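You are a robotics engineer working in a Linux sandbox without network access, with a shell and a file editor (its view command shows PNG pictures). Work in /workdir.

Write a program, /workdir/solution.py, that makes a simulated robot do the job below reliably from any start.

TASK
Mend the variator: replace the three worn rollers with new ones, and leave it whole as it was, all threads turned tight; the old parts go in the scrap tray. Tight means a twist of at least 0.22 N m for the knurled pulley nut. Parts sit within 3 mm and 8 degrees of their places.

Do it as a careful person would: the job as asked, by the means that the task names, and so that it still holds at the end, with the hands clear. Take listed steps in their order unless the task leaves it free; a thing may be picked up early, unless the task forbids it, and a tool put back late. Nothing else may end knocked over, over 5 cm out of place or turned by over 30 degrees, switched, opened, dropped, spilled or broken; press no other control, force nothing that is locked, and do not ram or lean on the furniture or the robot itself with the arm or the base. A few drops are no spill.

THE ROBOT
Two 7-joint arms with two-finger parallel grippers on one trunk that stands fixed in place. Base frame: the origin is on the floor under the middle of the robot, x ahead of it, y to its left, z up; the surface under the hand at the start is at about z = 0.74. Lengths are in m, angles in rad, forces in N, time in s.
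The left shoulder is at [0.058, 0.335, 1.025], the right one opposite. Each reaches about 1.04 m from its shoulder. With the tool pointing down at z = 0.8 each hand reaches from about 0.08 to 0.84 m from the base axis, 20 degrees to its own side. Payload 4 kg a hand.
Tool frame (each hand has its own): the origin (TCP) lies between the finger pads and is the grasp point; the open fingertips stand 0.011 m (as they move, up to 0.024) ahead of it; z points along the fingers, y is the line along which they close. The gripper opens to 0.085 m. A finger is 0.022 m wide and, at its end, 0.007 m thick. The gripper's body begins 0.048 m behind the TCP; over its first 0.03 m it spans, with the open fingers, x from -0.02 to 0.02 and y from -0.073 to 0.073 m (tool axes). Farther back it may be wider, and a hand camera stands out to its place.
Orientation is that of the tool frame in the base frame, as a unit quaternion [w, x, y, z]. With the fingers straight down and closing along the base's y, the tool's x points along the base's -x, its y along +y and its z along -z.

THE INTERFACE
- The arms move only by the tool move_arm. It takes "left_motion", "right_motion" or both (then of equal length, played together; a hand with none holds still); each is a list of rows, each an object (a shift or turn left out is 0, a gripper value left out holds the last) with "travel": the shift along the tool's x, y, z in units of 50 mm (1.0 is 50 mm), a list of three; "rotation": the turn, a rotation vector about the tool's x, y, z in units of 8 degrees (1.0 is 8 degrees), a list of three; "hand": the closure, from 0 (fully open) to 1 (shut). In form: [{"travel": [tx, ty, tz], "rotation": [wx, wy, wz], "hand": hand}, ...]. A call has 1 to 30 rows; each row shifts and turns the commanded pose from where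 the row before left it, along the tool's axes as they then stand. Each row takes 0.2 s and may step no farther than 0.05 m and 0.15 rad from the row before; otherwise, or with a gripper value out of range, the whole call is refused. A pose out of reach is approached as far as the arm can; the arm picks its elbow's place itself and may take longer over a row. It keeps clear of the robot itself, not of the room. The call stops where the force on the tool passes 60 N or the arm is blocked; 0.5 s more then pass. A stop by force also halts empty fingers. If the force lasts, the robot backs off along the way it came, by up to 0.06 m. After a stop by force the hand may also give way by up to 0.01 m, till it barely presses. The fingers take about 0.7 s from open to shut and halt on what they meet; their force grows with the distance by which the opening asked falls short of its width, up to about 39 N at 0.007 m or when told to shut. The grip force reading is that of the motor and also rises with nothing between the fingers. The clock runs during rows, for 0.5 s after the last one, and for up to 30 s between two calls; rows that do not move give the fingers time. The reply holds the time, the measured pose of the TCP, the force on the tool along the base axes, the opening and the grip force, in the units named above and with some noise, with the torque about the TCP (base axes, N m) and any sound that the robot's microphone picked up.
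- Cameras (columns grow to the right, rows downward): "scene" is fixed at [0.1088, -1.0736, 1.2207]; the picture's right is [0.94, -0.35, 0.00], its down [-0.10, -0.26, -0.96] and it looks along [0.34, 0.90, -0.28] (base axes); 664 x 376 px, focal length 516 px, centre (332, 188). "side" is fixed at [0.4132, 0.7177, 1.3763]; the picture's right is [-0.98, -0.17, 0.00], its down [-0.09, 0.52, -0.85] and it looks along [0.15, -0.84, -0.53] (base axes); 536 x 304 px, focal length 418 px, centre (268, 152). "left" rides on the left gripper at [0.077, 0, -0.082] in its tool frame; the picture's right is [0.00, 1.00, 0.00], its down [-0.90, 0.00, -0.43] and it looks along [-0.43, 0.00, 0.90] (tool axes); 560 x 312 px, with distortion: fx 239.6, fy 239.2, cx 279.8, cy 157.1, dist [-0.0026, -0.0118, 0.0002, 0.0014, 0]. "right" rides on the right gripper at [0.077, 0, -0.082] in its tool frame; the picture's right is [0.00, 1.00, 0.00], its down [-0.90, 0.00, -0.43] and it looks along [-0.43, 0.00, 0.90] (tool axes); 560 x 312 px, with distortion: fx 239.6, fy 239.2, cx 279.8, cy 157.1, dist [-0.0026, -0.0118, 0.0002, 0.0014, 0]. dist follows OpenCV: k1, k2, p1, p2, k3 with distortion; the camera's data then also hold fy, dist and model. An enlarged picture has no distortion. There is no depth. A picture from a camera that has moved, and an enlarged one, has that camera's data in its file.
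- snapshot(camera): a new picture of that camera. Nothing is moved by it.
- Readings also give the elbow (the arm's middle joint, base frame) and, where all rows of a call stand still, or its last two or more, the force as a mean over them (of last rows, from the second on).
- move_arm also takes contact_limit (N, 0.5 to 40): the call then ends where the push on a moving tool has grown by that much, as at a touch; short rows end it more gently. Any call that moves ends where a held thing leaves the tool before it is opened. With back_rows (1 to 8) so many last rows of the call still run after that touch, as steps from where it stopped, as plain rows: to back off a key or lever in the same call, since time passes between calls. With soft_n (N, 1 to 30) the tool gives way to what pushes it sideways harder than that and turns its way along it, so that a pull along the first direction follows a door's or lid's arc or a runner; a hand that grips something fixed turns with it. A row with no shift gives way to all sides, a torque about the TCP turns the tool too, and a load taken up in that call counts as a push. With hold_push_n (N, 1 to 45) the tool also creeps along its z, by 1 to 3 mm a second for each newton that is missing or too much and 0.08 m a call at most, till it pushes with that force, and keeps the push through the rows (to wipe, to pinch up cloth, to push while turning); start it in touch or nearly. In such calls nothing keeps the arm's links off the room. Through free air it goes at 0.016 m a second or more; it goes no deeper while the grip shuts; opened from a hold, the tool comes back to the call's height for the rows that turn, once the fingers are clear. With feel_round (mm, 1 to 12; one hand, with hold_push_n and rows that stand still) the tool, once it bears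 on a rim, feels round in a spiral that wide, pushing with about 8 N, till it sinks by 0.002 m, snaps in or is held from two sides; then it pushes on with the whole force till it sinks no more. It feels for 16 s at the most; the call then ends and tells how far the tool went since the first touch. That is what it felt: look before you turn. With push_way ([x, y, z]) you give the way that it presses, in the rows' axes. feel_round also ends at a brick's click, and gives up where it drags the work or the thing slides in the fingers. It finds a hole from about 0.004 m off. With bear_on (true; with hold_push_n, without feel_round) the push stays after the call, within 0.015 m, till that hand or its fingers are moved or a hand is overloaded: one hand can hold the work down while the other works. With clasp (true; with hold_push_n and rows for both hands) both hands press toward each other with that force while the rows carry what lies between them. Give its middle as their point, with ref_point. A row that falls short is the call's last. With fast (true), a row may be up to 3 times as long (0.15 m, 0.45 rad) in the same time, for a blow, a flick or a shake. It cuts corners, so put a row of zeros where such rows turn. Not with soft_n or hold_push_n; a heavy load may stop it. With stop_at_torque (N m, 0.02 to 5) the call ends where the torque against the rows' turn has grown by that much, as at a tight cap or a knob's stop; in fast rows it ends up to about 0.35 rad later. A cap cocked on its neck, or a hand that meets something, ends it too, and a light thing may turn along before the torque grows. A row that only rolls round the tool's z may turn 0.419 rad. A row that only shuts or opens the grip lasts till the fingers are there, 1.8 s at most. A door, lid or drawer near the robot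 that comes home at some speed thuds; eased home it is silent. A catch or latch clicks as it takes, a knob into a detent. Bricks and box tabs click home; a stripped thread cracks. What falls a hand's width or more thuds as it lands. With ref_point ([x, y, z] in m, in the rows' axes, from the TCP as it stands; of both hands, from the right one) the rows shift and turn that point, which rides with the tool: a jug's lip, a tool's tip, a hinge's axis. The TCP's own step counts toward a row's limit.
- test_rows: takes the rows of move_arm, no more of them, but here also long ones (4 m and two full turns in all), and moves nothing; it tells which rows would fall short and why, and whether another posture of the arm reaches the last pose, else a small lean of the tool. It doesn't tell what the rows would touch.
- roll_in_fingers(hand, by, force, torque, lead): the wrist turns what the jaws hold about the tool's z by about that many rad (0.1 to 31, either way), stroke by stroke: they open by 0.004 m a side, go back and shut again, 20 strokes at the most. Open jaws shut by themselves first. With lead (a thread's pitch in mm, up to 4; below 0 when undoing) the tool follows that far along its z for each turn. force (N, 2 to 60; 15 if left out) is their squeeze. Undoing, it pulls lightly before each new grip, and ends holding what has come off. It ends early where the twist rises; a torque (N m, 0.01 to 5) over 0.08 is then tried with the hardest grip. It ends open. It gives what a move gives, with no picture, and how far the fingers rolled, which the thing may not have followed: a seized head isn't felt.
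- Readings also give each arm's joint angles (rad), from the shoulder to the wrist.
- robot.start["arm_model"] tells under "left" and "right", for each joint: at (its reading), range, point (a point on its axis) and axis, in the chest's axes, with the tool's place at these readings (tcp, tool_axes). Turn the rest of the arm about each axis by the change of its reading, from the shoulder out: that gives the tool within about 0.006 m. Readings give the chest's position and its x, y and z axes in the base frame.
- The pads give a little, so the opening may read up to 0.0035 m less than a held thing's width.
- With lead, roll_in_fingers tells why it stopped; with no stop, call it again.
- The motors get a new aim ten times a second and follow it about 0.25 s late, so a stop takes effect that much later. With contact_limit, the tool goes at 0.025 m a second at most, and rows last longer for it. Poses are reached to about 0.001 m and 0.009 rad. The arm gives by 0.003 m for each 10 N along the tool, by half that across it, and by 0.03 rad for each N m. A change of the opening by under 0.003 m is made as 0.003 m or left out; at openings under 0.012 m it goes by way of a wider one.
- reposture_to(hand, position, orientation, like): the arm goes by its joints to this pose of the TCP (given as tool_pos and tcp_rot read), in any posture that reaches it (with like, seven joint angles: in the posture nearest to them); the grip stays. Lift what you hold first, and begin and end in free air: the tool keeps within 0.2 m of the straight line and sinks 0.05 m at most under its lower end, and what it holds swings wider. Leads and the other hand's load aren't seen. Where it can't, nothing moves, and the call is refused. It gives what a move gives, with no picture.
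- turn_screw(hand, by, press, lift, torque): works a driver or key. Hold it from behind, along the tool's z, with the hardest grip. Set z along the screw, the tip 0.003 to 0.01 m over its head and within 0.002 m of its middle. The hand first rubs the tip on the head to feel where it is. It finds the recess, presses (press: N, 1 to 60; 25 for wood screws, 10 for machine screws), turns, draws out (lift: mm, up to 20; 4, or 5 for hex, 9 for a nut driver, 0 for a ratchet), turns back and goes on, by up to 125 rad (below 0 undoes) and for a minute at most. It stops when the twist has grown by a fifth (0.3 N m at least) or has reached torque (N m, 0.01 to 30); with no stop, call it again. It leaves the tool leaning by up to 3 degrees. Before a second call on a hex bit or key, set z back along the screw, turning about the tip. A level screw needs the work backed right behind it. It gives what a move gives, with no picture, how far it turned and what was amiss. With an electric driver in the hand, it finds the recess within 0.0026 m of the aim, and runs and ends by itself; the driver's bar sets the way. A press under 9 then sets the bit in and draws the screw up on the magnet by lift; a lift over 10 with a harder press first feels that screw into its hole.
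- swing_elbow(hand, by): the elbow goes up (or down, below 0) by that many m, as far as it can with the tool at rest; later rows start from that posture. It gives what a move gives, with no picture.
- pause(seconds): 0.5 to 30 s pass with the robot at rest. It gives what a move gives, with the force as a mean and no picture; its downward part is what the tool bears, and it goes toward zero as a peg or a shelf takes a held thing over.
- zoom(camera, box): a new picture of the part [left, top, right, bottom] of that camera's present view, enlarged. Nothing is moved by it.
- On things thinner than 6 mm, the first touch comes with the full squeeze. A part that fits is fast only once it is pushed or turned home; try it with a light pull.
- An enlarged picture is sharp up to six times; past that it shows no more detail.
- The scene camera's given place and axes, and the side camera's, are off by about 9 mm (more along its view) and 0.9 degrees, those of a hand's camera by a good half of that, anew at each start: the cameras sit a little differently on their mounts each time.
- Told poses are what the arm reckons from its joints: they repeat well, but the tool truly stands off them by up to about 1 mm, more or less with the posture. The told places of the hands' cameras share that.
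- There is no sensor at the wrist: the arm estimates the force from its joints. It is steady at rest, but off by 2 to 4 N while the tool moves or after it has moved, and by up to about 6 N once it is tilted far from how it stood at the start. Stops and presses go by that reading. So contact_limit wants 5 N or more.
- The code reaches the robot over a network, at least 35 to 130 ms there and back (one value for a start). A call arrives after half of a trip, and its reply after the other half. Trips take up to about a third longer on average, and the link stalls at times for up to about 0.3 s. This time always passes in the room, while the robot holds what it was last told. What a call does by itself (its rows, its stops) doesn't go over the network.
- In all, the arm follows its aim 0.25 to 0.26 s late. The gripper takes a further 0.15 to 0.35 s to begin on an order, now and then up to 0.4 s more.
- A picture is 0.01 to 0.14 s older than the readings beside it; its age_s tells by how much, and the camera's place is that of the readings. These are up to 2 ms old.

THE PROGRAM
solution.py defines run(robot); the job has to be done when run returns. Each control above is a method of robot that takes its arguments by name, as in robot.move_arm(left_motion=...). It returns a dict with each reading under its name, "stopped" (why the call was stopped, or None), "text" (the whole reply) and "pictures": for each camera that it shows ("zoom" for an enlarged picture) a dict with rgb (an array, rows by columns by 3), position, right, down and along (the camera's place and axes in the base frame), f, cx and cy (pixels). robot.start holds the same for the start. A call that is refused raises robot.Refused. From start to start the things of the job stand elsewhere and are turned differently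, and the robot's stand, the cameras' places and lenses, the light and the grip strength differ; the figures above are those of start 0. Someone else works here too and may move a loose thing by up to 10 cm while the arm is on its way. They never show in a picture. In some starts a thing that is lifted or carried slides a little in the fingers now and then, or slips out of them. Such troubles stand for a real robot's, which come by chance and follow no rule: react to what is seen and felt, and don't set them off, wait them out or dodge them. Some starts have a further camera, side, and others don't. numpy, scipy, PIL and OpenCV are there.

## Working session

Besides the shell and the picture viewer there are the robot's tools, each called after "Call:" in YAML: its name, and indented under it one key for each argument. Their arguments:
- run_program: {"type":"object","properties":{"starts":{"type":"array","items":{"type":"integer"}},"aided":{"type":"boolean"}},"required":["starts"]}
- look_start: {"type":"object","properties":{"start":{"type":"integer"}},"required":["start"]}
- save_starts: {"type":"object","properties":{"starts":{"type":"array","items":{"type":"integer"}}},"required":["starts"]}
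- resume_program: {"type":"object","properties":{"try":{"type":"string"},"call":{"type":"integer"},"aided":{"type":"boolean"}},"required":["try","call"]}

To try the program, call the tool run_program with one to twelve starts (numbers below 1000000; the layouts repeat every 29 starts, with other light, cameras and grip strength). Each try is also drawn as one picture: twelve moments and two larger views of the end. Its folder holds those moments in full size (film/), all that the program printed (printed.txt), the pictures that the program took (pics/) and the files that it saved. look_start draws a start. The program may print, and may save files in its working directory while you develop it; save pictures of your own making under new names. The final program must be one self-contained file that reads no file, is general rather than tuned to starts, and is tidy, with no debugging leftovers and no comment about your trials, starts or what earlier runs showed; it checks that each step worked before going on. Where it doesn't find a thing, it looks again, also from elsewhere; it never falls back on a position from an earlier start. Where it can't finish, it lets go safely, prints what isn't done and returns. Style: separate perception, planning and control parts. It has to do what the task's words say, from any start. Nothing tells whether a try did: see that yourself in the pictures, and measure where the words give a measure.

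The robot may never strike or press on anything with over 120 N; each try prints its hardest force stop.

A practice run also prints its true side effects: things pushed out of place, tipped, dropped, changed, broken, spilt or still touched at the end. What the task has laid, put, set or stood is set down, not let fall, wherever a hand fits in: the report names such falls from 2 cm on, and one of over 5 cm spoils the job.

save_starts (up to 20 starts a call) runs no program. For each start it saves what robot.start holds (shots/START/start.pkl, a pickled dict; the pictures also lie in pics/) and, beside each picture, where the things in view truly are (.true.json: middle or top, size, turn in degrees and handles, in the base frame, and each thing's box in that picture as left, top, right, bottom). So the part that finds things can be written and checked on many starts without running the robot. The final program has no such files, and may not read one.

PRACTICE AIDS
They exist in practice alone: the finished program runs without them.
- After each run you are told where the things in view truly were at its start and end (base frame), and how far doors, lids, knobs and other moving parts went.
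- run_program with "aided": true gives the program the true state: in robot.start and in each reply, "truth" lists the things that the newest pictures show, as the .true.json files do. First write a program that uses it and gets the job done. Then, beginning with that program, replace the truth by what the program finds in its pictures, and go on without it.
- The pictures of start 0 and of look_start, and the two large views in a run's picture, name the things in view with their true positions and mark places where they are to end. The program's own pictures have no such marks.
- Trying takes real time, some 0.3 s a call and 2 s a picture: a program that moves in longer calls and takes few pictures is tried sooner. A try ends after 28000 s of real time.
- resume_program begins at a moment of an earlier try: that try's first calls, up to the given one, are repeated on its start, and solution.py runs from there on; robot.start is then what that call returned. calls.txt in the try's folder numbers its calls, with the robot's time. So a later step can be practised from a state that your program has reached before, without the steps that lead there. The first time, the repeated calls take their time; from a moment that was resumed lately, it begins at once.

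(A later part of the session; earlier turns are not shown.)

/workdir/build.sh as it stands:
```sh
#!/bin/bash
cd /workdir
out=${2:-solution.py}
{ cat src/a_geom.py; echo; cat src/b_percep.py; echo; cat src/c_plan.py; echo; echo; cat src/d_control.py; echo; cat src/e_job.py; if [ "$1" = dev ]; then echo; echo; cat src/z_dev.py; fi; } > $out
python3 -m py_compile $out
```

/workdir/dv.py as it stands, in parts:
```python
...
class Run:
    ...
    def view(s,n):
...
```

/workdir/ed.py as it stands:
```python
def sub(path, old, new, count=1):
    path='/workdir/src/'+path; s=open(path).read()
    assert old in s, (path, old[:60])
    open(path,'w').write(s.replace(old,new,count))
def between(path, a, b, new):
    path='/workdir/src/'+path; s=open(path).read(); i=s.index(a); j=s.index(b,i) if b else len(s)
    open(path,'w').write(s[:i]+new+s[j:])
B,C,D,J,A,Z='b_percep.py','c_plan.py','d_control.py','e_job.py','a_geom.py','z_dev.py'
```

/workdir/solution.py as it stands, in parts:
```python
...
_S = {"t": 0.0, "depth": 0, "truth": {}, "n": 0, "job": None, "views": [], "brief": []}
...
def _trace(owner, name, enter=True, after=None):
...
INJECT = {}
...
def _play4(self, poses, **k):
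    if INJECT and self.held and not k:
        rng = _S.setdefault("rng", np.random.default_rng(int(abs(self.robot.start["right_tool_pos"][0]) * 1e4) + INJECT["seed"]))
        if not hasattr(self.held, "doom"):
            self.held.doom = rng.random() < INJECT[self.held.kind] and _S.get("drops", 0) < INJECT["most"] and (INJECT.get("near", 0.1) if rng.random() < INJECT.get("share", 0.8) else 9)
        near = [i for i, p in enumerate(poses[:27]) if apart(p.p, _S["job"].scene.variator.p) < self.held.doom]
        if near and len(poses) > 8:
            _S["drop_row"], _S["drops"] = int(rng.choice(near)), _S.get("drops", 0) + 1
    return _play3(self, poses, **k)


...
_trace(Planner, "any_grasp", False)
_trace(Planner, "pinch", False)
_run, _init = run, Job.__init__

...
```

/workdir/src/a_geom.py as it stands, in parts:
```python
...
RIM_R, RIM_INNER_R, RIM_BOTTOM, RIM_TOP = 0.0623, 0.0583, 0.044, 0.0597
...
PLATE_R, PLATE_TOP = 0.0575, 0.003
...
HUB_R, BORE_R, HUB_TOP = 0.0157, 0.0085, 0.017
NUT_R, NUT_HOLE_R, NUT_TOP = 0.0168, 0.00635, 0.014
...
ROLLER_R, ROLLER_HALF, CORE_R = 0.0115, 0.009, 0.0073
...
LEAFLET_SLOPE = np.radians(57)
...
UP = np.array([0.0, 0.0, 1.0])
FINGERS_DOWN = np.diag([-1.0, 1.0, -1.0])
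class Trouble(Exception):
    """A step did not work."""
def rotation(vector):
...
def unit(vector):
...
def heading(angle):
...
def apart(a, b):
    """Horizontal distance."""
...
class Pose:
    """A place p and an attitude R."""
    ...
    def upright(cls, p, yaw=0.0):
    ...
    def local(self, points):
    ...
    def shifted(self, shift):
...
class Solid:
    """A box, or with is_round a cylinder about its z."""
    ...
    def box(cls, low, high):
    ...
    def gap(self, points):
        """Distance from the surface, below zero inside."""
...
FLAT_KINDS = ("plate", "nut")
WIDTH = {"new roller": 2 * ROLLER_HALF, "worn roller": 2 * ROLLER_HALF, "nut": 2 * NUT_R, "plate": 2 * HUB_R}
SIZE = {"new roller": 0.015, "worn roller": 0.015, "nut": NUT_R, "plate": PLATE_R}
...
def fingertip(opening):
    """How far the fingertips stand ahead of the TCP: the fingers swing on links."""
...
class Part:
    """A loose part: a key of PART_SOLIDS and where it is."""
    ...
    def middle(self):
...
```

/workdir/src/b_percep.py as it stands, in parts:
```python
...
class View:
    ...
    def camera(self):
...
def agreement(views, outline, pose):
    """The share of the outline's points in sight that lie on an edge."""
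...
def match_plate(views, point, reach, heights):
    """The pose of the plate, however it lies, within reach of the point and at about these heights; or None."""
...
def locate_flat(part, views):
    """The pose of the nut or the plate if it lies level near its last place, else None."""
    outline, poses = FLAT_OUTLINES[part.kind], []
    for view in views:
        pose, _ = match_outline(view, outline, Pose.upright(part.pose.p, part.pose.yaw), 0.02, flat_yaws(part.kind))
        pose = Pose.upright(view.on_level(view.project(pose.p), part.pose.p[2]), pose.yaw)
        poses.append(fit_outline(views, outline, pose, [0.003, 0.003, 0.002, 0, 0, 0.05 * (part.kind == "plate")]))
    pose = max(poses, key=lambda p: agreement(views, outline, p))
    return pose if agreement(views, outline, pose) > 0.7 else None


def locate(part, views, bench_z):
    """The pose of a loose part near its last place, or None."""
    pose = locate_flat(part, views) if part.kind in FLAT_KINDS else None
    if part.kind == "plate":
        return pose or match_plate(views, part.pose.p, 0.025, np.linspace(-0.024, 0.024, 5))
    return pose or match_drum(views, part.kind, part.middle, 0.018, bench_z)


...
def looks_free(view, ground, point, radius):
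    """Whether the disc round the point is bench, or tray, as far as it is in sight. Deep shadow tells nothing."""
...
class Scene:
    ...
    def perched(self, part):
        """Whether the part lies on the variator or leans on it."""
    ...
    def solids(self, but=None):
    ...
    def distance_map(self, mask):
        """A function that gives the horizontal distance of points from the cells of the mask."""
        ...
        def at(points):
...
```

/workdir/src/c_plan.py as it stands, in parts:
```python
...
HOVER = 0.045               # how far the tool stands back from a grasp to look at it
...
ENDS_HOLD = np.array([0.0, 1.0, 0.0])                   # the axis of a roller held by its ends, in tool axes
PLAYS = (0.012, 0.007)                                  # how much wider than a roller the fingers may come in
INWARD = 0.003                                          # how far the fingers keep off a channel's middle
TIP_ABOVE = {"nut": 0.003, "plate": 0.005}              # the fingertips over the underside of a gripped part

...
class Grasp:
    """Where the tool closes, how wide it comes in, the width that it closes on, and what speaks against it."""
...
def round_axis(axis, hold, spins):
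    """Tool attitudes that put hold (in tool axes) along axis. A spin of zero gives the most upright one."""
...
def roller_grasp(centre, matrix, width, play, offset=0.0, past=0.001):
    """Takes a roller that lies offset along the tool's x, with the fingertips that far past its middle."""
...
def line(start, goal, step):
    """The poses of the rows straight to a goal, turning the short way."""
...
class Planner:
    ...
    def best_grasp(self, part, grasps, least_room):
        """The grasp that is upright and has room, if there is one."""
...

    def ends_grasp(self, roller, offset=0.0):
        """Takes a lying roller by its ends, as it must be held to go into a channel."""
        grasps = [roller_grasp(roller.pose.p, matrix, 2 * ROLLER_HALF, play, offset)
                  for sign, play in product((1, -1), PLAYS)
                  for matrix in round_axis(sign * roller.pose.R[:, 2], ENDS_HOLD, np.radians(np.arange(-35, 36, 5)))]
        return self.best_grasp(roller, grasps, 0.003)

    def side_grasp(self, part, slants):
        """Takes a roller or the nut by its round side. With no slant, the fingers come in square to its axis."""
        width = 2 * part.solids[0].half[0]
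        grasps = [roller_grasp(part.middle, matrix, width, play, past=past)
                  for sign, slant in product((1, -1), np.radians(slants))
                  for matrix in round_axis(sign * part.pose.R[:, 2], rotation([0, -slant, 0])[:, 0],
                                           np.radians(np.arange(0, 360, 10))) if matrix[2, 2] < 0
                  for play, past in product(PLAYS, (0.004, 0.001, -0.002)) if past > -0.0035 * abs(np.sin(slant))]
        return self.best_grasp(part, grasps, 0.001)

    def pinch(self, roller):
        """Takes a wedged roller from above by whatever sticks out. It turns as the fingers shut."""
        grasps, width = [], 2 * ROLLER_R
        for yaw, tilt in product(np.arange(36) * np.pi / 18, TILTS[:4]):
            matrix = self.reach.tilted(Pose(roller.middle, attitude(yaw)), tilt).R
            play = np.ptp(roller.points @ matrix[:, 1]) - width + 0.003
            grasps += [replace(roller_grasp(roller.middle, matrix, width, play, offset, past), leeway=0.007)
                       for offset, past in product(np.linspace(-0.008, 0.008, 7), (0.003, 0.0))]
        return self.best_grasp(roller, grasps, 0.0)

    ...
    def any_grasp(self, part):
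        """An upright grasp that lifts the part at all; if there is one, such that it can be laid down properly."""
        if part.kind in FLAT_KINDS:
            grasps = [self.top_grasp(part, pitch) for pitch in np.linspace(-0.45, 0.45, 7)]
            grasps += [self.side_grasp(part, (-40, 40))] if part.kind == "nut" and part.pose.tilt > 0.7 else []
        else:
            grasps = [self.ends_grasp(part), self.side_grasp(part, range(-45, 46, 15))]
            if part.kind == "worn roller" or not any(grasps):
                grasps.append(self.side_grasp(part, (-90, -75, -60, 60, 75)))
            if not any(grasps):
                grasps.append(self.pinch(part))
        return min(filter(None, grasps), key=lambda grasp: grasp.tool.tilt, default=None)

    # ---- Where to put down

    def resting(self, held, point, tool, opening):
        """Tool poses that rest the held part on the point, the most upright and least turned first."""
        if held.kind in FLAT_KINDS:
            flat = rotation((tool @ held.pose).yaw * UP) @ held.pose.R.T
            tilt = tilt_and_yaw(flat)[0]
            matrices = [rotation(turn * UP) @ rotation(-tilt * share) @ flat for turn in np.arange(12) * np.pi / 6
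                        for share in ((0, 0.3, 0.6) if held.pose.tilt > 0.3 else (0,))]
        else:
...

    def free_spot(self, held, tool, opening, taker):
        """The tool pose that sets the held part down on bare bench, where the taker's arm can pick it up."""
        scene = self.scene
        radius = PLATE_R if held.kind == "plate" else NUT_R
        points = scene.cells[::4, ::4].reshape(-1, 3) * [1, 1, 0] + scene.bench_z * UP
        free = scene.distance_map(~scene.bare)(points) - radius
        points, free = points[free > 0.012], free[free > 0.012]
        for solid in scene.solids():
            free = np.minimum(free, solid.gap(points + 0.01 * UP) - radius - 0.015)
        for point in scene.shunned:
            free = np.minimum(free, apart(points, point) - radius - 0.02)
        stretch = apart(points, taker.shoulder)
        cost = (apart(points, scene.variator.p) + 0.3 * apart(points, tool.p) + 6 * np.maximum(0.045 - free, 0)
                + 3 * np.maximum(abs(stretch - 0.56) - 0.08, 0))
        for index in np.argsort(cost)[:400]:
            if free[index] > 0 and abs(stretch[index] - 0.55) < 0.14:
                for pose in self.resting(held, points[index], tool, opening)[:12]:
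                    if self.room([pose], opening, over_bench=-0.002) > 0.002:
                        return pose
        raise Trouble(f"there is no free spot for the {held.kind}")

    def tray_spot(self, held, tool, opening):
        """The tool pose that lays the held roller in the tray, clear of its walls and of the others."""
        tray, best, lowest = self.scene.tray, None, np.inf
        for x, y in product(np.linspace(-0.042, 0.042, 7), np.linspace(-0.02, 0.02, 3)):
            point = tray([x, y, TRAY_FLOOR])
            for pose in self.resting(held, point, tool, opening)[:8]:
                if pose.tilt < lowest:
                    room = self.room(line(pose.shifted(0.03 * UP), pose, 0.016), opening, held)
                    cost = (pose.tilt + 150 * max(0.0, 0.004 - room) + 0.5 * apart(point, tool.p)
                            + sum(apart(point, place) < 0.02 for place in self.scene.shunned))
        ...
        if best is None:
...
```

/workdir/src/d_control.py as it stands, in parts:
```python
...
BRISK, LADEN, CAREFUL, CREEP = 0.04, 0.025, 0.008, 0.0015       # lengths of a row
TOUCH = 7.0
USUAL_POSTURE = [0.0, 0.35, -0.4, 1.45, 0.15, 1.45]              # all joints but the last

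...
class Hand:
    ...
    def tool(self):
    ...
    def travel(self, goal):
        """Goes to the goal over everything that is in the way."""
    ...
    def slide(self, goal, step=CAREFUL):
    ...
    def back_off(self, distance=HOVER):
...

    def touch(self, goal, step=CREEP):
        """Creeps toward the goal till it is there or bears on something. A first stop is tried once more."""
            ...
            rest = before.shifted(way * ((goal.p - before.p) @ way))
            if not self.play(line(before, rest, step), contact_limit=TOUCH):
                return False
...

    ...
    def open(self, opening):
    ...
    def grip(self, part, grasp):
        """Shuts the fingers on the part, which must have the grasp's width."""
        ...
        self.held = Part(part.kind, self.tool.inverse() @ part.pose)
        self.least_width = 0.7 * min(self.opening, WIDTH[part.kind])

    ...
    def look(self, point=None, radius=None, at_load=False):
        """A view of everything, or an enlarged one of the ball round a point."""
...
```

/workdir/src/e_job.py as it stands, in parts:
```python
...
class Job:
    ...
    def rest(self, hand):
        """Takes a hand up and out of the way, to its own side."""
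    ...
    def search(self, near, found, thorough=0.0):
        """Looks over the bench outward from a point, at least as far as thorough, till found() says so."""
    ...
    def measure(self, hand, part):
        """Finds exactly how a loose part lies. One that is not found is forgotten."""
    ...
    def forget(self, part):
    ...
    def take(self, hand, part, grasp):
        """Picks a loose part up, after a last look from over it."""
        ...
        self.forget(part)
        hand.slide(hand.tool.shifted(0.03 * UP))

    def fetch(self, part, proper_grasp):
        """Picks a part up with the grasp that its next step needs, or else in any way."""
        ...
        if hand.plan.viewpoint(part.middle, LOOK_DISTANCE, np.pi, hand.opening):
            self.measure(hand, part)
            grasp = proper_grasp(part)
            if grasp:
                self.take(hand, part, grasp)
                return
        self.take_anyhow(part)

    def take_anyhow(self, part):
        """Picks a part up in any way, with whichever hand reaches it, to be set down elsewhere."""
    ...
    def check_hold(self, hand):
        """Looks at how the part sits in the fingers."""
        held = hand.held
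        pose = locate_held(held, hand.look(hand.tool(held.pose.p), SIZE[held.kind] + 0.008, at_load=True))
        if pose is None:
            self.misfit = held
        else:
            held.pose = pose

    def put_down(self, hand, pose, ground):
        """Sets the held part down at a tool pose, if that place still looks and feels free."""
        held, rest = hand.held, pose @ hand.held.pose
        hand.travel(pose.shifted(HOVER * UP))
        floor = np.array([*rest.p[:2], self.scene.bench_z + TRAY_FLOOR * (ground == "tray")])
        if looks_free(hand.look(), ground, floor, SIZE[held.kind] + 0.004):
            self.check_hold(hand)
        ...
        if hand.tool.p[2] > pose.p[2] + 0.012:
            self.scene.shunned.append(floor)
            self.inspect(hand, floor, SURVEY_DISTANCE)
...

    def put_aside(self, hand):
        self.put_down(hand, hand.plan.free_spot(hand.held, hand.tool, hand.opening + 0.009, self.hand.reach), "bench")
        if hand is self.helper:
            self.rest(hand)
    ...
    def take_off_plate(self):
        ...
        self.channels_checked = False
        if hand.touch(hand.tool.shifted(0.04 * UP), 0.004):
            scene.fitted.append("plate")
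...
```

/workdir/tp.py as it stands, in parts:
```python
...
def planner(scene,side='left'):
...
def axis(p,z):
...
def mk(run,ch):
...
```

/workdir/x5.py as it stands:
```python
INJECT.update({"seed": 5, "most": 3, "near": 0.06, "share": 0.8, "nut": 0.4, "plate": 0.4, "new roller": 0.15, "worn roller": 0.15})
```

```bash
cd /workdir; cat > e_.py <<'EOF'
from ed import *
# perception
sub(B, '''    pose = locate_flat(part, views) if part.kind in FLAT_KINDS else None
    if part.kind == "plate":
        return pose or match_plate(views, part.pose.p, 0.025, np.linspace(-0.024, 0.024, 5))''',
'''    pose = locate_flat(part, views) if part.kind in FLAT_KINDS else None
    if part.kind == "plate":
        views = sorted(views, key=lambda view: -abs(unit(part.pose.local(view.camera.p))[2]))
        return pose or match_plate(views, part.pose.p, 0.025, np.linspace(-0.024, 0.024, 5))''')
sub(B, '''    return pose if agreement(views, outline, pose) > 0.7 else None''',
'''    return pose if agreement(views, outline, pose) > (0.8 if part.kind == "plate" else 0.7) else None''')
# planning
sub(C, '''TIP_ABOVE = {''', '''SCOOP_SLOPE, SCOOP_OPENING = np.radians(35), 0.03       # of fingers that reach under the plate's rim
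TIP_ABOVE = {''')
between(C, '    def ends_grasp(', '    def side_grasp(', '''    def ends_grasp(self, roller, offset=0.0, past=0.001):
        """Takes a lying roller by its ends, as it must be held to go into a channel."""
        grasps = [roller_grasp(roller.pose.p, matrix, 2 * ROLLER_HALF, play, offset, past)
                  for sign, play in product((1, -1), PLAYS)
                  for matrix in round_axis(sign * roller.pose.R[:, 2], ENDS_HOLD, np.radians(np.arange(-35, 36, 5)))]
        return self.best_grasp(roller, grasps, 0.003 if past > 0 else 0.0005)

''')
sub(C, '''                grasps.append(self.pinch(part))
''', '''                grasps += [self.pinch(part), self.ends_grasp(part, past=-0.002) or self.ends_grasp(part, past=-0.005)]
''')
sub(C, '''    # ---- Where to put down
''', '''    def way_up(self, tool, held):
        """The poses that lift a part just gripped, by way of getting it out from under the variator's dish."""
        lying_there = Part(held.kind, tool @ held.pose)
        outward = (lying_there.middle - self.scene.variator.p) * [1, 1, 0]
        under = RIM_R + SIZE[held.kind] + 0.008 - np.linalg.norm(outward)
        if under < 0 or self.scene.perched(lying_there):
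            return [tool.shifted(0.03 * UP)]
        return [tool.shifted(rise * UP + out * unit(outward)) for rise, out in ((0.012, 0), (0.012, under), (0.03, under))]

    def scoops(self, plate):
        """Ways to the rim of a plate that lies on its hub, the roomiest first.

        Each is the tool's pose with a fingertip under the rim, and its pose with the plate propped up on the far side.
        """
        ways, bench_z, normal = [], self.scene.bench_z, plate.pose.R[:, 2]
        for angle, roll in product(np.arange(24) * np.pi / 12, (1, -1)):
            ahead = heading(angle)
            along, _, across = (rotation(angle * UP) @ rotation([0, SCOOP_SLOPE, 0])).T
            matrix = np.stack([np.cross(roll * across, along), roll * across, along], 1)
            tip = plate.middle - (PLATE_R - 0.01) * ahead + (PLATE_R * (normal @ ahead) / normal[2] - 0.005) * UP
            low = Pose(tip + SCOOP_OPENING / 2 * across - fingertip(SCOOP_OPENING) * along, matrix)
            far_rim = np.array([*plate.middle[:2], bench_z + 0.002]) + PLATE_R * ahead
            high = Pose(far_rim - (2 * PLATE_R - 0.016 + fingertip(PLATE_TOP)) * along, matrix)
            poses = [low @ Pose(-HOVER * UP), low, high]
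            if tip[2] > bench_z + 0.008 and all(map(self.reach.allows, poses)):
                room = self.room(poses, SCOOP_OPENING, but=plate, over_bench=-0.02)
                ways += [(room, low, high)] * int(room > 0.002)
        return [way[1:] for way in sorted(ways, key=lambda way: -way[0])]

    # ---- Where to put down
''')
between(C, '    def free_spot(', '    def tray_spot(', '''    def free_points(self, kind, tool, taker):
        """Points of bare bench with room for a part, where the taker's arm can pick it up; the handiest first."""
        scene = self.scene
        radius = PLATE_R if kind == "plate" else NUT_R
        points = scene.cells[::4, ::4].reshape(-1, 3) * [1, 1, 0] + scene.bench_z * UP
        free = scene.distance_map(~scene.bare)(points) - radius
        points, free = points[free > 0.012], free[free > 0.012]
        for solid in scene.solids():
            free = np.minimum(free, solid.gap(points + 0.01 * UP) - radius - 0.015)
        for point in scene.shunned:
            free = np.minimum(free, apart(points, point) - radius - 0.02)
        stretch = apart(points, taker.shoulder)
        cost = (apart(points, scene.variator.p) + 0.3 * apart(points, tool.p) + 6 * np.maximum(0.045 - free, 0)
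                + 3 * np.maximum(abs(stretch - 0.56) - 0.08, 0))
        return [points[i] for i in np.argsort(cost)[:400] if free[i] > 0 and abs(stretch[i] - 0.55) < 0.14]

    def free_spot(self, held, tool, opening, taker):
        """The tool pose that sets the held part down on bare bench."""
        for point in self.free_points(held.kind, tool, taker):
            for pose in self.resting(held, point, tool, opening)[:12]:
                if self.room([pose], opening, over_bench=-0.002) > 0.002:
                    return pose
        raise Trouble(f"there is no free spot for the {held.kind}")

    def laying_spot(self, held, tool):
        """Where a plate that is held by its rim can be laid with its hub up, and the scoop to run backward for it."""
        for point in self.free_points("plate", tool, self.reach)[::3]:
            for low, high in self.scoops(Part("plate", Pose(point + HUB_TOP * UP, FINGERS_DOWN))):
                if (high @ held.pose).R[2, 2] > 0:
                    return point, low, high
        raise Trouble("there is no free spot for the plate")

''')
# control
sub(D, '''TOUCH = 7.0
''', '''TOUCH, TUG = 7.0, 18.0
''')
sub(D, '''    def touch(self, goal, step=CREEP):''', '''    def touch(self, goal, step=CREEP, force=TOUCH):''')
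sub(D, '''contact_limit=TOUCH):''', '''contact_limit=force):''')
sub(D, '''self.least_width = 0.7 * min(self.opening, WIDTH[part.kind])''', '''self.least_width = 0.75 * min(self.opening, WIDTH[part.kind]) - 0.002''')
# job
sub(J, '''        hand.slide(hand.tool.shifted(0.03 * UP))

    def fetch''', '''        for pose in hand.plan.way_up(hand.tool, hand.held):
            hand.slide(pose)

    def scoop_up(self, plate):
        """Picks up by its rim a plate that lies on its hub, to be laid down the right way up."""
        hand, ways = self.hand, self.hand.plan.scoops(plate)
        if not ways:
            raise Trouble("the plate lies upside down where it cannot be gripped")
        low, high = ways[0]
        hand.open(SCOOP_OPENING)
        hand.travel(low @ Pose(-HOVER * UP))
        hand.touch(low, 0.003)
        hand.slide(high, 0.004)
        self.forget(plate)
        underside = high.R[:, 1] * np.sign(high.R[2, 1])
        propped = Pose(high((PLATE_R - 0.016 + fingertip(PLATE_TOP)) * UP),
                       np.stack([high.R[:, 2], np.cross(-underside, high.R[:, 2]), -underside], 1))
        hand.grip(Part("plate", propped), Grasp(high, SCOOP_OPENING, PLATE_TOP))
        self.misfit = hand.held

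    def lay_flat(self, hand):
        """Sets a plate that is held by its rim on its far edge and lets it down on the lower finger."""
        point, low, high = hand.plan.laying_spot(hand.held, hand.tool)
        hand.travel(high.shifted(0.025 * UP))
        hand.touch(high.shifted(-0.003 * UP), 0.0025)
        hand.open(SCOOP_OPENING)
        self.scene.parts.append(Part("plate", Pose(point)))
        hand.slide(low, 0.004)
        hand.back_off()

    def fetch''')
sub(J, '''            self.measure(hand, part)
            grasp = proper_grasp(part)
            if grasp:
                self.take(hand, part, grasp)
                return
        self.take_anyhow(part)''', '''            self.measure(hand, part)
            if part.kind == "plate" and part.pose.R[2, 2] < 0:
                return self.scoop_up(part)
            grasp = proper_grasp(part)
            if grasp:
                return self.take(hand, part, grasp)
        return self.take_anyhow(part)''')
sub(J, '''        self.put_down(hand, hand.plan.free_spot(hand.held, hand.tool, hand.opening + 0.009, self.hand.reach), "bench")
''', '''        held = hand.held
        if held.kind == "plate" and held.pose.tilt > 1:
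            self.lay_flat(hand)
        else:
            self.put_down(hand, hand.plan.free_spot(held, hand.tool, hand.opening + 0.009, self.hand.reach), "bench")
''')
sub(J, '''        """Looks at how the part sits in the fingers."""''', '''        """Looks at how the part sits in the fingers. Tells whether that could be made out."""''')
sub(J, '''        else:
            held.pose = pose

''', '''        else:
            held.pose = pose
        return pose is not None

''')
between(J, '''        if looks_free(hand.look(), ground''', '''            self.scene.shunned.append(floor)''', '''        free = looks_free(hand.look(), ground, floor, SIZE[held.kind] + 0.004)
        if free:
            plain_hold = self.check_hold(hand)
            pose = Pose(rest.p - pose.R @ held.pose.p, pose.R)
            if plain_hold:
                hand.slide(pose.shifted(0.03 * UP))
            hand.touch(pose.shifted(-0.003 * UP), 0.0025)
            free = hand.tool.p[2] < pose.p[2] + 0.012 or not plain_hold
        if not free:
''')
sub(J, '''hand.touch(hand.tool.shifted(0.04 * UP), 0.004):''', '''hand.touch(hand.tool.shifted(0.04 * UP), 0.004, TUG):''')
EOF
python3 e_.py; ./build.sh dev; cat > v_.py <<'EOF'
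from tp import *
s=mk('025_start9',['new roller','sound roller','new roller','sound roller',None,'sound roller'])
import re
l=[l for l in open('runs/025_start9/log.txt') if 'take_anyhow new' in l][0]; print(l)
m=re.search(r'P\(([^|]*)\|y[-\d.]+ zaxis\[([^]]*)\]',l)
part=Part('new roller',axis(np.array(m[1].split(','),float),np.array(m[2].split(),float))); s.parts=[part]; pl=planner(s)
for ch in (['new roller','sound roller','new roller','sound roller',None,'sound roller'],):
    s.channels=ch; t=time.time(); g=pl.any_grasp(part)
    print(g and (g.tool.p,np.degrees(g.tool.yaw),g.tool.tilt,g.opening,g.cost,g.tool.local(part.middle),pl.room(line(g.hover,g.tool,.016),g.opening,but=part)),time.time()-t)
# scoop feasibility map
for run in ('025_start72','025_start70','025_start69'):
    s=mk(run,None); s.leaflet=Solid.box([0,-.5,0],[.3,.5,.33]).at(Pose(s.variator.p*[1,1,0]+[.21,0,.74],rotation([0,np.pi/2-LEAFLET_SLOPE,0])))
    s.tray=Pose.upright(s.variator.p+[.025,-.2,0],1.6); pl=planner(s); print(run,s.variator.p)
    for dx in (.14,.07,0,-.07,-.14,-.21,-.28):
        row=''
        for dy in (.21,.14,.07,0,-.07,-.14):
            if max(abs(dx),abs(dy))<.1: row+='   #'; continue
            p=Part('plate',Pose(s.variator.p+[dx,dy,HUB_TOP],FINGERS_DOWN)); s.parts=[p]
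            row+=f'{len(pl.scoops(p)):4d}'
        print(row)
EOF
python3 v_.py
```

```text
 508.3 #195   take_anyhow new roller:P(0.6848,-0.0277,0.7513|y104.6 zaxis[-0.252  0.968  0.   ])

(array([ 0.6814, -0.0286,  0.7711]), np.float64(-75.4080437980346), np.float64(0.1745338929439823), np.float64(0.035), 0.0, array([-0.    ,  0.    ,  0.0201]), np.float64(0.004203564900888579)) 0.2310492992401123
025_start72 [0.6599 0.1111 0.7396]
   1   2   1   1   1   0
   2   2   #   #   #   0
   4   3   #   #   #   2
  10   9   #   #   #   2
  16  15  14  12   9   4
  20  20  16  16  14  11
  28  28  24  20  18  14
025_start70 [0.6094 0.0108 0.7394]
   1   2   2   2   1   1
   4   2   #   #   #   0
   6   5   #   #   #   2
  13  11   #   #   #   2
  20  16  16  10   6   4
  24  20  15  15  10   6
  32  26  24  16  14  11
025_start69 [0.7097 0.1102 0.7391]
   1   1   1   1   1   0
   2   2   #   #   #   0
   2   2   #   #   #   1
   8   6   #   #   #   2
  16  12  13  10   8   2
  18  16  16  16  12   8
  24  22  20  20  16  16
```

```bash
cd /workdir; for d in 022_start0 022_start1 022_start27 023_start0 023_start5 022_start17 023_start20 023_start27; do grep -h -A1 "DROP plate" runs/$d/log.txt | head -1 | cut -c1-160; done; cat > v_.py <<'EOF'
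from tp import *
s=mk('025_start9',['new roller','sound roller','new roller','sound roller',None,'sound roller'])
import re
for l in [l for l in open('runs/025_start9/log.txt') if 'take_anyhow new' in l][1:5]:
    m=re.search(r'P\(([^|]*)\|y[-\d.]+ zaxis\[([^]]*)\]',l)
    part=Part('new roller',axis(np.array(m[1].split(','),float),np.array(m[2].split(),float))); s.parts=[part]; pl=planner(s)
    t=time.time(); g=pl.any_grasp(part)
    print(part.pose.p,part.pose.R[:,2],g and (g.tool.p,np.degrees(g.tool.yaw),g.tool.tilt,g.opening,g.cost,g.tool.local(part.middle),pl.room(line(g.hover,g.tool,.016),g.opening,but=part)),time.time()-t)
EOF
python3 v_.py
```

```text
 310.1 #70     DROP plate row 4 variator [0.6594 0.0601 0.7395] [([0.515, 0.023, 0.748], 180)]
 927.9 #466    DROP plate row 12 variator [0.6096 0.1101 0.7395] [([0.444, 0.078, 0.748], 180)]
 364.4 #109    DROP plate row 4 variator [0.6591 0.1592 0.7398] [([0.694, 0.317, 0.748], 180)]
 329.0 #82     DROP plate row 4 variator [0.6594 0.0602 0.7394] [([0.697, 0.215, 0.748], 180)]
 329.7 #80     DROP plate row 3 variator [0.6099 0.11   0.7401] [([0.587, 0.191, 0.793], 57)]
 820.0 #373    DROP plate row 13 variator [0.6597 0.1593 0.7409] [([0.555, 0.156, 0.78], 35)]
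 344.0 #94     DROP plate row 3 variator [0.6106 0.061  0.7404] [([0.524, 0.151, 0.758], 9)]
 340.2 #97     DROP plate row 4 variator [0.6594 0.1594 0.7399] [([0.553, 0.096, 0.757], 9)]
[0.563  0.0598 0.8027] [ 0.6808 -0.119   0.7228] None 7.427445650100708
[0.5631 0.0599 0.803 ] [ 0.6799 -0.117   0.7239] None 7.322171688079834
[0.5631 0.0599 0.8028] [ 0.6811 -0.115   0.7231] None 7.60363507270813
[0.563  0.0599 0.8029] [ 0.6809 -0.117   0.7229] None 7.557508707046509
```

```bash
cd /workdir; cat > e_.py <<'EOF'
from ed import *
sub(C, "def ends_grasp(self, roller, offset=0.0, past=0.001):", "def ends_grasp(self, roller, offset=0.0):")
sub(C, "2 * ROLLER_HALF, play, offset, past)", "2 * ROLLER_HALF, play, offset)")
sub(C, "0.003 if past > 0 else 0.0005)", "0.003)")
sub(C, "grasps += [self.pinch(part), self.ends_grasp(part, past=-0.002) or self.ends_grasp(part, past=-0.005)]",
       "grasps.append(self.pinch(part, (0.003, 0.0)) or self.pinch(part, (-0.003, -0.006)))")
sub(C, "def pinch(self, roller):", "def pinch(self, roller, pasts):")
sub(C, "product(np.linspace(-0.008, 0.008, 7), (0.003, 0.0))]", "product(np.linspace(-0.008, 0.008, 5), pasts)]")
EOF
python3 e_.py; python3 v_.py; python3 tp.py
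```

```text
[0.563  0.0598 0.8027] [ 0.6808 -0.119   0.7228] (array([0.555 , 0.0598, 0.8328]), np.float64(-7.016709298534876e-15), np.float64(0.0), np.float64(0.027952576462818613), np.float64(0.9600000000000001), array([ 0.008 , -0.    ,  0.0301]), np.float64(0.00042129655832838855)) 11.869756937026978
[0.5631 0.0599 0.803 ] [ 0.6799 -0.117   0.7239] (array([0.5551, 0.0599, 0.8331]), np.float64(-7.016709298534876e-15), np.float64(0.0), np.float64(0.02792469585349792), np.float64(0.9600000000000001), array([ 0.008 , -0.    ,  0.0301]), np.float64(0.0005940702943624861)) 11.877491474151611
[0.5631 0.0599 0.8028] [ 0.6811 -0.115   0.7231] (array([0.5551, 0.0599, 0.8329]), np.float64(-7.016709298534876e-15), np.float64(0.0), np.float64(0.027895818011735535), np.float64(0.9600000000000001), array([ 0.008 , -0.    ,  0.0301]), np.float64(0.00046006452081513716)) 12.040012836456299
[0.563  0.0599 0.8029] [ 0.6809 -0.117   0.7229] (array([0.555 , 0.0599, 0.833 ]), np.float64(-7.016709298534876e-15), np.float64(0.0), np.float64(0.02792428518425107), np.float64(0.9600000000000001), array([ 0.008 , -0.    ,  0.0301]), np.float64(0.000591279329851117)) 11.989336967468262
023_start0 (array([0.6613, 0.0205, 0.8278]), np.float64(-40.48995999315228), np.float64(0.2792526803190926), np.float64(0.03130055242727253), np.float64(0.48), array([-0.008 ,  0.    ,  0.0241]), np.float64(0.0006209509701526322)) 6.340358257293701
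023_start1 (array([0.6339, 0.1492, 0.8239]), np.float64(-7.016709298534876e-15), np.float64(0.0), np.float64(0.031866968591700295), np.float64(0.08), array([0.    , 0.    , 0.0211]), np.float64(0.0009731620595829979)) 4.951268672943115
```

```bash
cd /workdir; cat > e_.py <<'EOF'
from ed import *
sub(Z, 'if apart(p.p, _S["job"].scene.variator.p) < self.held.doom]', 'if INJECT.get("from", -1) < apart(p.p, _S["job"].scene.variator.p) < self.held.doom]')
sub(Z, '_trace(Planner, "pinch", False)', '_trace(Planner, "pinch", False)\n_trace(Planner, "laying_spot", False)')
EOF
python3 e_.py; ./build.sh dev; echo 'INJECT.update({"seed": 6, "most": 3, "from": 0.025, "near": 0.06, "share": 1, "nut": 0, "plate": 0.9, "new roller": 0, "worn roller": 0})' > x5.py; cat x5.py >> solution.py
```

```text
(no output)
```

Call:
run_program:
  starts: [0,27,1,5,23,74,75,76]
  aided: true

```text
start 0: the program ran to its end; ended at 905 s after 323 calls; force stops 0; side effects: none; picture: runs/026_start0/film.png
truly, at the start (base frame, m): blue roller middle [0.551, 0.081, 0.751], turned 71.0 degrees; blue roller middle [0.798, -0.014, 0.751], turned 172.0 degrees; yellow roller middle [0.66, 0.098, 0.801], turned 90.0 degrees; blue roller middle [0.418, -0.157, 0.751], turned -13.0 degrees; yellow roller middle [0.627, 0.041, 0.801], turned -150.0 degrees; ramp plate middle [0.661, 0.06, 0.822], turned -90.0 degrees; knurled pulley nut middle [0.66, 0.06, 0.838], turned -90.0 degrees; worn roller middle [0.66, 0.022, 0.801], turned -90.0 degrees; worn roller middle [0.627, 0.079, 0.801], turned 150.0 degrees; scrap tray top [0.696, -0.126, 0.744], turned -94.0 degrees; roller cradle middle [0.59, -0.16, 0.745], turned -90.0 degrees; roller cradle middle [0.73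, 0.28, 0.745], turned -90.0 degrees; scrap tray middle [0.696, -0.126, 0.754], turned -94.0 degrees; roller cradle middle [0.78, -0.16, 0.745], turned -90.0 degrees
truly, at the end (base frame, m): blue roller middle [0.693, 0.078, 0.801], turned -150.0 degrees; blue roller middle [0.66, 0.021, 0.801], turned 90.0 degrees; yellow roller middle [0.66, 0.098, 0.801], turned 90.0 degrees; blue roller middle [0.627, 0.079, 0.801], turned -30.0 degrees; yellow roller middle [0.627, 0.041, 0.801], turned -150.0 degrees; ramp plate middle [0.661, 0.06, 0.822], turned -89.0 degrees; knurled pulley nut middle [0.66, 0.06, 0.838], turned -112.0 degrees; worn roller middle [0.695, -0.169, 0.755], turned -90.0 degrees; worn roller middle [0.697, -0.092, 0.756], turned -68.0 degrees; worn roller middle [0.691, -0.119, 0.756], turned 135.0 degrees; scrap tray top [0.696, -0.126, 0.744], turned -94.0 degrees; roller cradle middle [0.73, 0.28, 0.745], turned -90.0 degrees
528s find_missing a worn roller cannot be found ; 905s END

start 27: the program ran to its end; ended at 839 s after 399 calls; force stops 0; side effects: none; picture: runs/026_start27/film.png
truly, at the start (base frame, m): blue roller middle [0.626, -0.209, 0.751], turned 6.0 degrees; yellow roller middle [0.693, 0.141, 0.801], turned -30.0 degrees; blue roller middle [0.643, 0.062, 0.751], turned 155.0 degrees; blue roller middle [0.408, 0.092, 0.751], turned 86.0 degrees; yellow roller middle [0.627, 0.141, 0.801], turned -150.0 degrees; ramp plate middle [0.661, 0.16, 0.822], turned -90.0 degrees; knurled pulley nut middle [0.66, 0.16, 0.838], turned -90.0 degrees; worn roller middle [0.66, 0.122, 0.801], turned -90.0 degrees; worn roller middle [0.627, 0.179, 0.801], turned 150.0 degrees; scrap tray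 top [0.698, -0.033, 0.744], turned -92.0 degrees; roller cradle middle [0.59, -0.06, 0.745], turned -90.0 degrees; scrap tray middle [0.698, -0.033, 0.754], turned -92.0 degrees
truly, at the end (base frame, m): blue roller middle [0.661, 0.123, 0.801], turned 90.0 degrees; yellow roller middle [0.693, 0.141, 0.801], turned -30.0 degrees; blue roller middle [0.627, 0.179, 0.801], turned -30.0 degrees; yellow roller middle [0.66, 0.198, 0.801], turned 90.0 degrees; blue roller middle [0.694, 0.179, 0.801], turned -150.0 degrees; yellow roller middle [0.627, 0.141, 0.801], turned -150.0 degrees; ramp plate middle [0.629, 0.04, 0.754], turned 71.0 degrees; knurled pulley nut middle [0.646, 0.312, 0.747], turned -83.0 degrees; worn roller middle [0.68, -0.047, 0.756], turned 0.0 degrees; worn roller middle [0.681, -0.004, 0.756], turned 0.0 degrees; worn roller middle [0.722, -0.007, 0.756], turned 180.0 degrees; scrap tray top [0.698, -0.033, 0.744], turned -92.0 degrees; roller cradle middle [0.73, 0.38, 0.745], turned -90.0 degrees
Not done: the ramp plate is off; the nut is not tight. Reason: the plate lies upside down where it cannot be gripped.
415s take the new roller has been moved ; 416s measure the new roller is not where it was ; 600s travel the plate slipped out of the fingers ; 684s travel the plate slipped out of the fingers ; 834s scoop_up the plate lies upside down where it cannot be gripped ; 839s END

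start 1: the program ran to its end; ended at 1051 s after 421 calls; force stops 0; side effects: none; picture: runs/026_start1/film.png
truly, at the start (base frame, m): blue roller middle [0.465, -0.079, 0.751], turned -81.0 degrees; blue roller middle [0.725, 0.151, 0.751], turned -142.0 degrees; yellow roller middle [0.61, 0.148, 0.801], turned 90.0 degrees; blue roller middle [0.522, 0.063, 0.751], turned -66.0 degrees; yellow roller middle [0.577, 0.091, 0.801], turned -150.0 degrees; ramp plate middle [0.611, 0.11, 0.822], turned -90.0 degrees; knurled pulley nut middle [0.61, 0.11, 0.838], turned -90.0 degrees; worn roller middle [0.577, 0.129, 0.801], turned 150.0 degrees; scrap tray top [0.635, -0.139, 0.744], turned -91.0 degrees; roller cradle middle [0.54, -0.11, 0.745], turned -90.0 degrees; roller cradle middle [0.68, 0.33, 0.745], turned -90.0 degrees; scrap tray middle [0.635, -0.139, 0.754], turned -91.0 degrees; roller cradle middle [0.73, -0.11, 0.745], turned -90.0 degrees
truly, at the end (base frame, m): blue roller middle [0.465, -0.079, 0.751], turned -81.0 degrees; yellow roller middle [0.643, 0.091, 0.801], turned -30.0 degrees; blue roller middle [0.725, 0.151, 0.751], turned -142.0 degrees; yellow roller middle [0.61, 0.148, 0.801], turned 90.0 degrees; blue roller middle [0.528, 0.062, 0.751], turned -67.0 degrees; yellow roller middle [0.577, 0.091, 0.801], turned -150.0 degrees; ramp plate middle [0.481, 0.08, 0.761], turned -100.0 degrees; knurled pulley nut middle [0.597, 0.264, 0.747], turned -60.0 degrees; worn roller middle [0.636, -0.154, 0.755], turned -68.0 degrees; worn roller middle [0.617, -0.116, 0.755], turned 0.0 degrees; worn roller middle [0.658, -0.112, 0.755], turned -180.0 degrees; scrap tray top [0.636, -0.139, 0.744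], turned -91.0 degrees; roller cradle middle [0.68, 0.33, 0.745], turned -90.0 degrees
Not done: the new rollers are not all in; the ramp plate is off; the nut is not tight. Reason: a new roller cannot be found.
329s travel the plate slipped out of the fingers ; 434s take_anyhow the new roller cannot be gripped ; 494s find_missing a new roller cannot be found ; 549s find_missing a new roller cannot be found ; 1049s find_missing a new roller cannot be found ; 1051s END

start 5: the program ran to its end; ended at 1016 s after 372 calls; force stops 0; side effects: none; picture: runs/026_start5/film.png
truly, at the start (base frame, m): blue roller middle [0.563, 0.252, 0.751], turned 104.0 degrees; blue roller middle [0.481, 0.077, 0.751], turned 55.0 degrees; blue roller middle [0.689, 0.008, 0.751], turned 85.0 degrees; yellow roller middle [0.577, 0.091, 0.801], turned -150.0 degrees; ramp plate middle [0.611, 0.11, 0.822], turned -90.0 degrees; knurled pulley nut middle [0.61, 0.11, 0.838], turned -90.0 degrees; worn roller middle [0.61, 0.072, 0.801], turned -90.0 degrees; worn roller middle [0.577, 0.129, 0.801], turned 150.0 degrees; scrap tray top [0.643, -0.098, 0.744], turned -89.0 degrees; roller cradle middle [0.68, 0.33, 0.745], turned -90.0 degrees; roller cradle middle [0.54, -0.11, 0.745], turned -90.0 degrees; scrap tray middle [0.643, -0.098, 0.754], turned -89.0 degrees; roller cradle middle [0.73, -0.11, 0.745], turned -90.0 degrees
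truly, at the end (base frame, m): blue roller middle [0.578, 0.129, 0.801], turned 150.0 degrees; yellow roller middle [0.643, 0.091, 0.801], turned -30.0 degrees; blue roller middle [0.643, 0.128, 0.801], turned 30.0 degrees; blue roller middle [0.61, 0.072, 0.801], turned 91.0 degrees; yellow roller middle [0.577, 0.091, 0.801], turned -150.0 degrees; ramp plate middle [0.611, 0.11, 0.822], turned -90.0 degrees; knurled pulley nut middle [0.61, 0.11, 0.838], turned -116.0 degrees; worn roller middle [0.645, -0.102, 0.755], turned -67.0 degrees; worn roller middle [0.645, -0.055, 0.755], turned -90.0 degrees; worn roller middle [0.623, -0.071, 0.755], turned -157.0 degrees; scrap tray top [0.643, -0.098, 0.744], turned -89.0 degrees; roller cradle middle [0.681, 0.356, 0.745], turned -88.0 degrees
375s travel the plate slipped out of the fingers ; 670s travel the plate slipped out of the fingers ; 722s travel the plate slipped out of the fingers ; 1016s END

start 23: the program ran to its end; ended at 689 s after 290 calls; force stops 0; side effects: none; picture: runs/026_start23/film.png
truly, at the start (base frame, m): blue roller middle [0.763, 0.049, 0.751], turned -88.0 degrees; blue roller middle [0.789, -0.041, 0.751], turned 25.0 degrees; blue roller middle [0.753, -0.134, 0.751], turned 5.0 degrees; yellow roller middle [0.627, -0.059, 0.801], turned -150.0 degrees; ramp plate middle [0.661, -0.04, 0.822], turned -90.0 degrees; knurled pulley nut middle [0.66, -0.04, 0.838], turned -90.0 degrees; worn roller middle [0.66, -0.078, 0.801], turned -90.0 degrees; scrap tray top [0.511, -0.073, 0.744], turned -64.0 degrees; scrap tray middle [0.511, -0.073, 0.754], turned -64.0 degrees; roller cradle middle [0.59, -0.26, 0.745], turned -90.0 degrees; roller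 cradle middle [0.73, 0.18, 0.745], turned -90.0 degrees
truly, at the end (base frame, m): blue roller middle [0.661, -0.077, 0.801], turned -90.0 degrees; yellow roller middle [0.693, -0.059, 0.801], turned -30.0 degrees; blue roller middle [0.628, -0.021, 0.801], turned -30.0 degrees; yellow roller middle [0.66, -0.002, 0.801], turned 90.0 degrees; blue roller middle [0.693, -0.021, 0.801], turned 30.0 degrees; yellow roller middle [0.627, -0.059, 0.801], turned -150.0 degrees; ramp plate middle [0.532, 0.027, 0.753], turned -109.0 degrees; knurled pulley nut middle [0.661, -0.183, 0.747], turned -125.0 degrees; worn roller middle [0.504, -0.107, 0.755], turned -135.0 degrees; worn roller middle [0.542, -0.089, 0.755], turned 46.0 degrees; worn roller middle [0.512, -0.075, 0.755], turned 135.0 degrees; scrap tray top [0.507, -0.077, 0.744], turned -63.0 degrees; roller cradle middle [0.59, -0.26, 0.745], turned -90.0 degrees; roller cradle middle [0.78, -0.26, 0.745], turned -90.0 degrees
Not done: the ramp plate is off; the nut is not tight. Reason: the plate lies upside down where it cannot be gripped.
335s travel the plate slipped out of the fingers ; 609s scoop_up the plate lies upside down where it cannot be gripped ; 617s scoop_up the plate lies upside down where it cannot be gripped ; 627s scoop_up the plate lies upside down where it cannot be gripped ; 683s scoop_up the plate lies upside down where it cannot be gripped ; 688s END

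start 74: the program ran to its end; ended at 735 s after 325 calls; force stops 0; side effects: none; picture: runs/026_start74/film.png
truly, at the start (base frame, m): blue roller middle [0.669, 0.218, 0.751], turned -56.0 degrees; blue roller middle [0.554, 0.022, 0.751], turned -9.0 degrees; yellow roller middle [0.66, 0.148, 0.801], turned 90.0 degrees; blue roller middle [0.498, 0.098, 0.751], turned 1.0 degrees; yellow roller middle [0.627, 0.091, 0.801], turned -150.0 degrees; ramp plate middle [0.66, 0.11, 0.822], turned -90.0 degrees; knurled pulley nut middle [0.66, 0.11, 0.838], turned -90.0 degrees; worn roller middle [0.627, 0.129, 0.801], turned 150.0 degrees; scrap tray top [0.687, -0.088, 0.744], turned -100.0 degrees; roller cradle middle [0.59, -0.11, 0.745], turned -90.0 degrees; scrap tray middle [0.687, -0.088, 0.754], turned -100.0 degrees
truly, at the end (base frame, m): blue roller middle [0.66, 0.073, 0.801], turned -89.0 degrees; blue roller middle [0.628, 0.129, 0.801], turned -29.0 degrees; yellow roller middle [0.66, 0.148, 0.801], turned 90.0 degrees; blue roller middle [0.693, 0.13, 0.801], turned 31.0 degrees; yellow roller middle [0.627, 0.091, 0.801], turned -150.0 degrees; ramp plate middle [0.612, -0.048, 0.753], turned 90.0 degrees; knurled pulley nut middle [0.582, 0.264, 0.747], turned 92.0 degrees; worn roller middle [0.697, -0.064, 0.756], turned -67.0 degrees; worn roller middle [0.669, -0.083, 0.756], turned -179.0 degrees; scrap tray top [0.687, -0.088, 0.744], turned -100.0 degrees; roller cradle middle [0.73, 0.33, 0.745], turned -90.0 degrees
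Not done: the ramp plate is off; the nut is not tight. Reason: the plate lies upside down where it cannot be gripped.
350s travel the plate slipped out of the fingers ; 622s travel the plate slipped out of the fingers ; 665s scoop_up the plate lies upside down where it cannot be gripped ; 672s scoop_up the plate lies upside down where it cannot be gripped ; 730s scoop_up the plate lies upside down where it cannot be gripped ; 735s END

start 75: the program ran to its end; ended at 920 s after 340 calls; force stops 0; side effects: none; picture: runs/026_start75/film.png
truly, at the start (base frame, m): blue roller middle [0.534, -0.15, 0.751], turned 33.0 degrees; blue roller middle [0.651, -0.127, 0.751], turned -112.0 degrees; yellow roller middle [0.66, 0.198, 0.801], turned 90.0 degrees; blue roller middle [0.513, 0.197, 0.751], turned 99.0 degrees; yellow roller middle [0.627, 0.141, 0.801], turned -150.0 degrees; ramp plate middle [0.661, 0.16, 0.822], turned -90.0 degrees; knurled pulley nut middle [0.66, 0.16, 0.838], turned -90.0 degrees; worn roller middle [0.66, 0.122, 0.801], turned -90.0 degrees; worn roller middle [0.627, 0.179, 0.801], turned 150.0 degrees; scrap tray top [0.674, -0.029, 0.744], turned -84.0 degrees; roller cradle middle [0.59, -0.06, 0.745], turned -90.0 degrees; scrap tray middle [0.674, -0.029, 0.754], turned -84.0 degrees; roller cradle middle [0.78, -0.06, 0.745], turned -90.0 degrees; roller cradle middle [0.73, 0.38, 0.745], turned -90.0 degrees
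truly, at the end (base frame, m): blue roller middle [0.628, 0.179, 0.801], turned -30.0 degrees; yellow roller middle [0.693, 0.141, 0.801], turned -30.0 degrees; blue roller middle [0.661, 0.121, 0.801], turned -90.0 degrees; yellow roller middle [0.66, 0.198, 0.801], turned 90.0 degrees; blue roller middle [0.693, 0.179, 0.801], turned -150.0 degrees; ramp plate middle [0.66, 0.16, 0.822], turned -90.0 degrees; knurled pulley nut middle [0.66, 0.16, 0.838], turned -86.0 degrees; worn roller middle [0.659, -0.059, 0.755], turned 0.0 degrees; worn roller middle [0.692, 0.002, 0.755], turned 23.0 degrees; worn roller middle [0.652, -0.003, 0.755], turned 158.0 degrees; scrap tray top [0.674, -0.029, 0.744], turned -84.0 degrees; roller cradle middle [0.73, 0.38, 0.745], turned -90.0 degrees
319s travel the plate slipped out of the fingers ; 580s travel the plate slipped out of the fingers ; 628s travel the plate slipped out of the fingers ; 920s END

start 76: the program ran to its end; ended at 750 s after 316 calls; force stops 0; side effects: none; picture: runs/026_start76/film.png
truly, at the start (base frame, m): blue roller middle [0.594, 0.172, 0.751], turned 165.0 degrees; blue roller middle [0.403, 0.045, 0.751], turned -100.0 degrees; blue roller middle [0.498, -0.011, 0.751], turned 150.0 degrees; yellow roller middle [0.577, 0.041, 0.801], turned -150.0 degrees; ramp plate middle [0.611, 0.06, 0.822], turned -90.0 degrees; knurled pulley nut middle [0.61, 0.06, 0.838], turned -90.0 degrees; worn roller middle [0.61, 0.022, 0.801], turned -90.0 degrees; worn roller middle [0.577, 0.079, 0.801], turned 150.0 degrees; scrap tray top [0.64, -0.113, 0.744], turned -92.0 degrees; roller cradle middle [0.54, -0.16, 0.745], turned -90.0 degrees; scrap tray middle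 [0.64, -0.113, 0.754], turned -92.0 degrees; roller cradle middle [0.68, 0.28, 0.745], turned -90.0 degrees; roller cradle middle [0.73, -0.16, 0.745], turned -90.0 degrees
truly, at the end (base frame, m): blue roller middle [0.61, 0.023, 0.801], turned 90.0 degrees; yellow roller middle [0.643, 0.041, 0.801], turned -30.0 degrees; blue roller middle [0.643, 0.08, 0.801], turned 29.0 degrees; yellow roller middle [0.61, 0.098, 0.801], turned 90.0 degrees; blue roller middle [0.578, 0.079, 0.801], turned 149.0 degrees; yellow roller middle [0.577, 0.041, 0.801], turned -150.0 degrees; ramp plate middle [0.371, -0.034, 0.748], turned -159.0 degrees; knurled pulley nut middle [0.468, 0.086, 0.747], turned -94.0 degrees; worn roller middle [0.661, -0.115, 0.755], turned -22.0 degrees; worn roller middle [0.643, -0.074, 0.755], turned -90.0 degrees; worn roller middle [0.619, -0.114, 0.755], turned 157.0 degrees; scrap tray top [0.64, -0.113, 0.744], turned -92.0 degrees; roller cradle middle [0.54, -0.16, 0.745], turned -90.0 degrees; scrap tray middle [0.64, -0.113, 0.754], turned -92.0 degrees; roller cradle middle [0.685, 0.281, 0.745], turned -86.0 degrees
Not done: the ramp plate is off; the nut is not tight. Reason: the left arm did not get there (out of reach).
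339s travel the plate slipped out of the fingers ; 402s put_down the place for the worn roller is not free ; 735s travel the left arm did not get there (out of reach) ; 735s measure the plate is not where it was ; 750s travel the left arm did not get there (out of reach) ; 750s END
```

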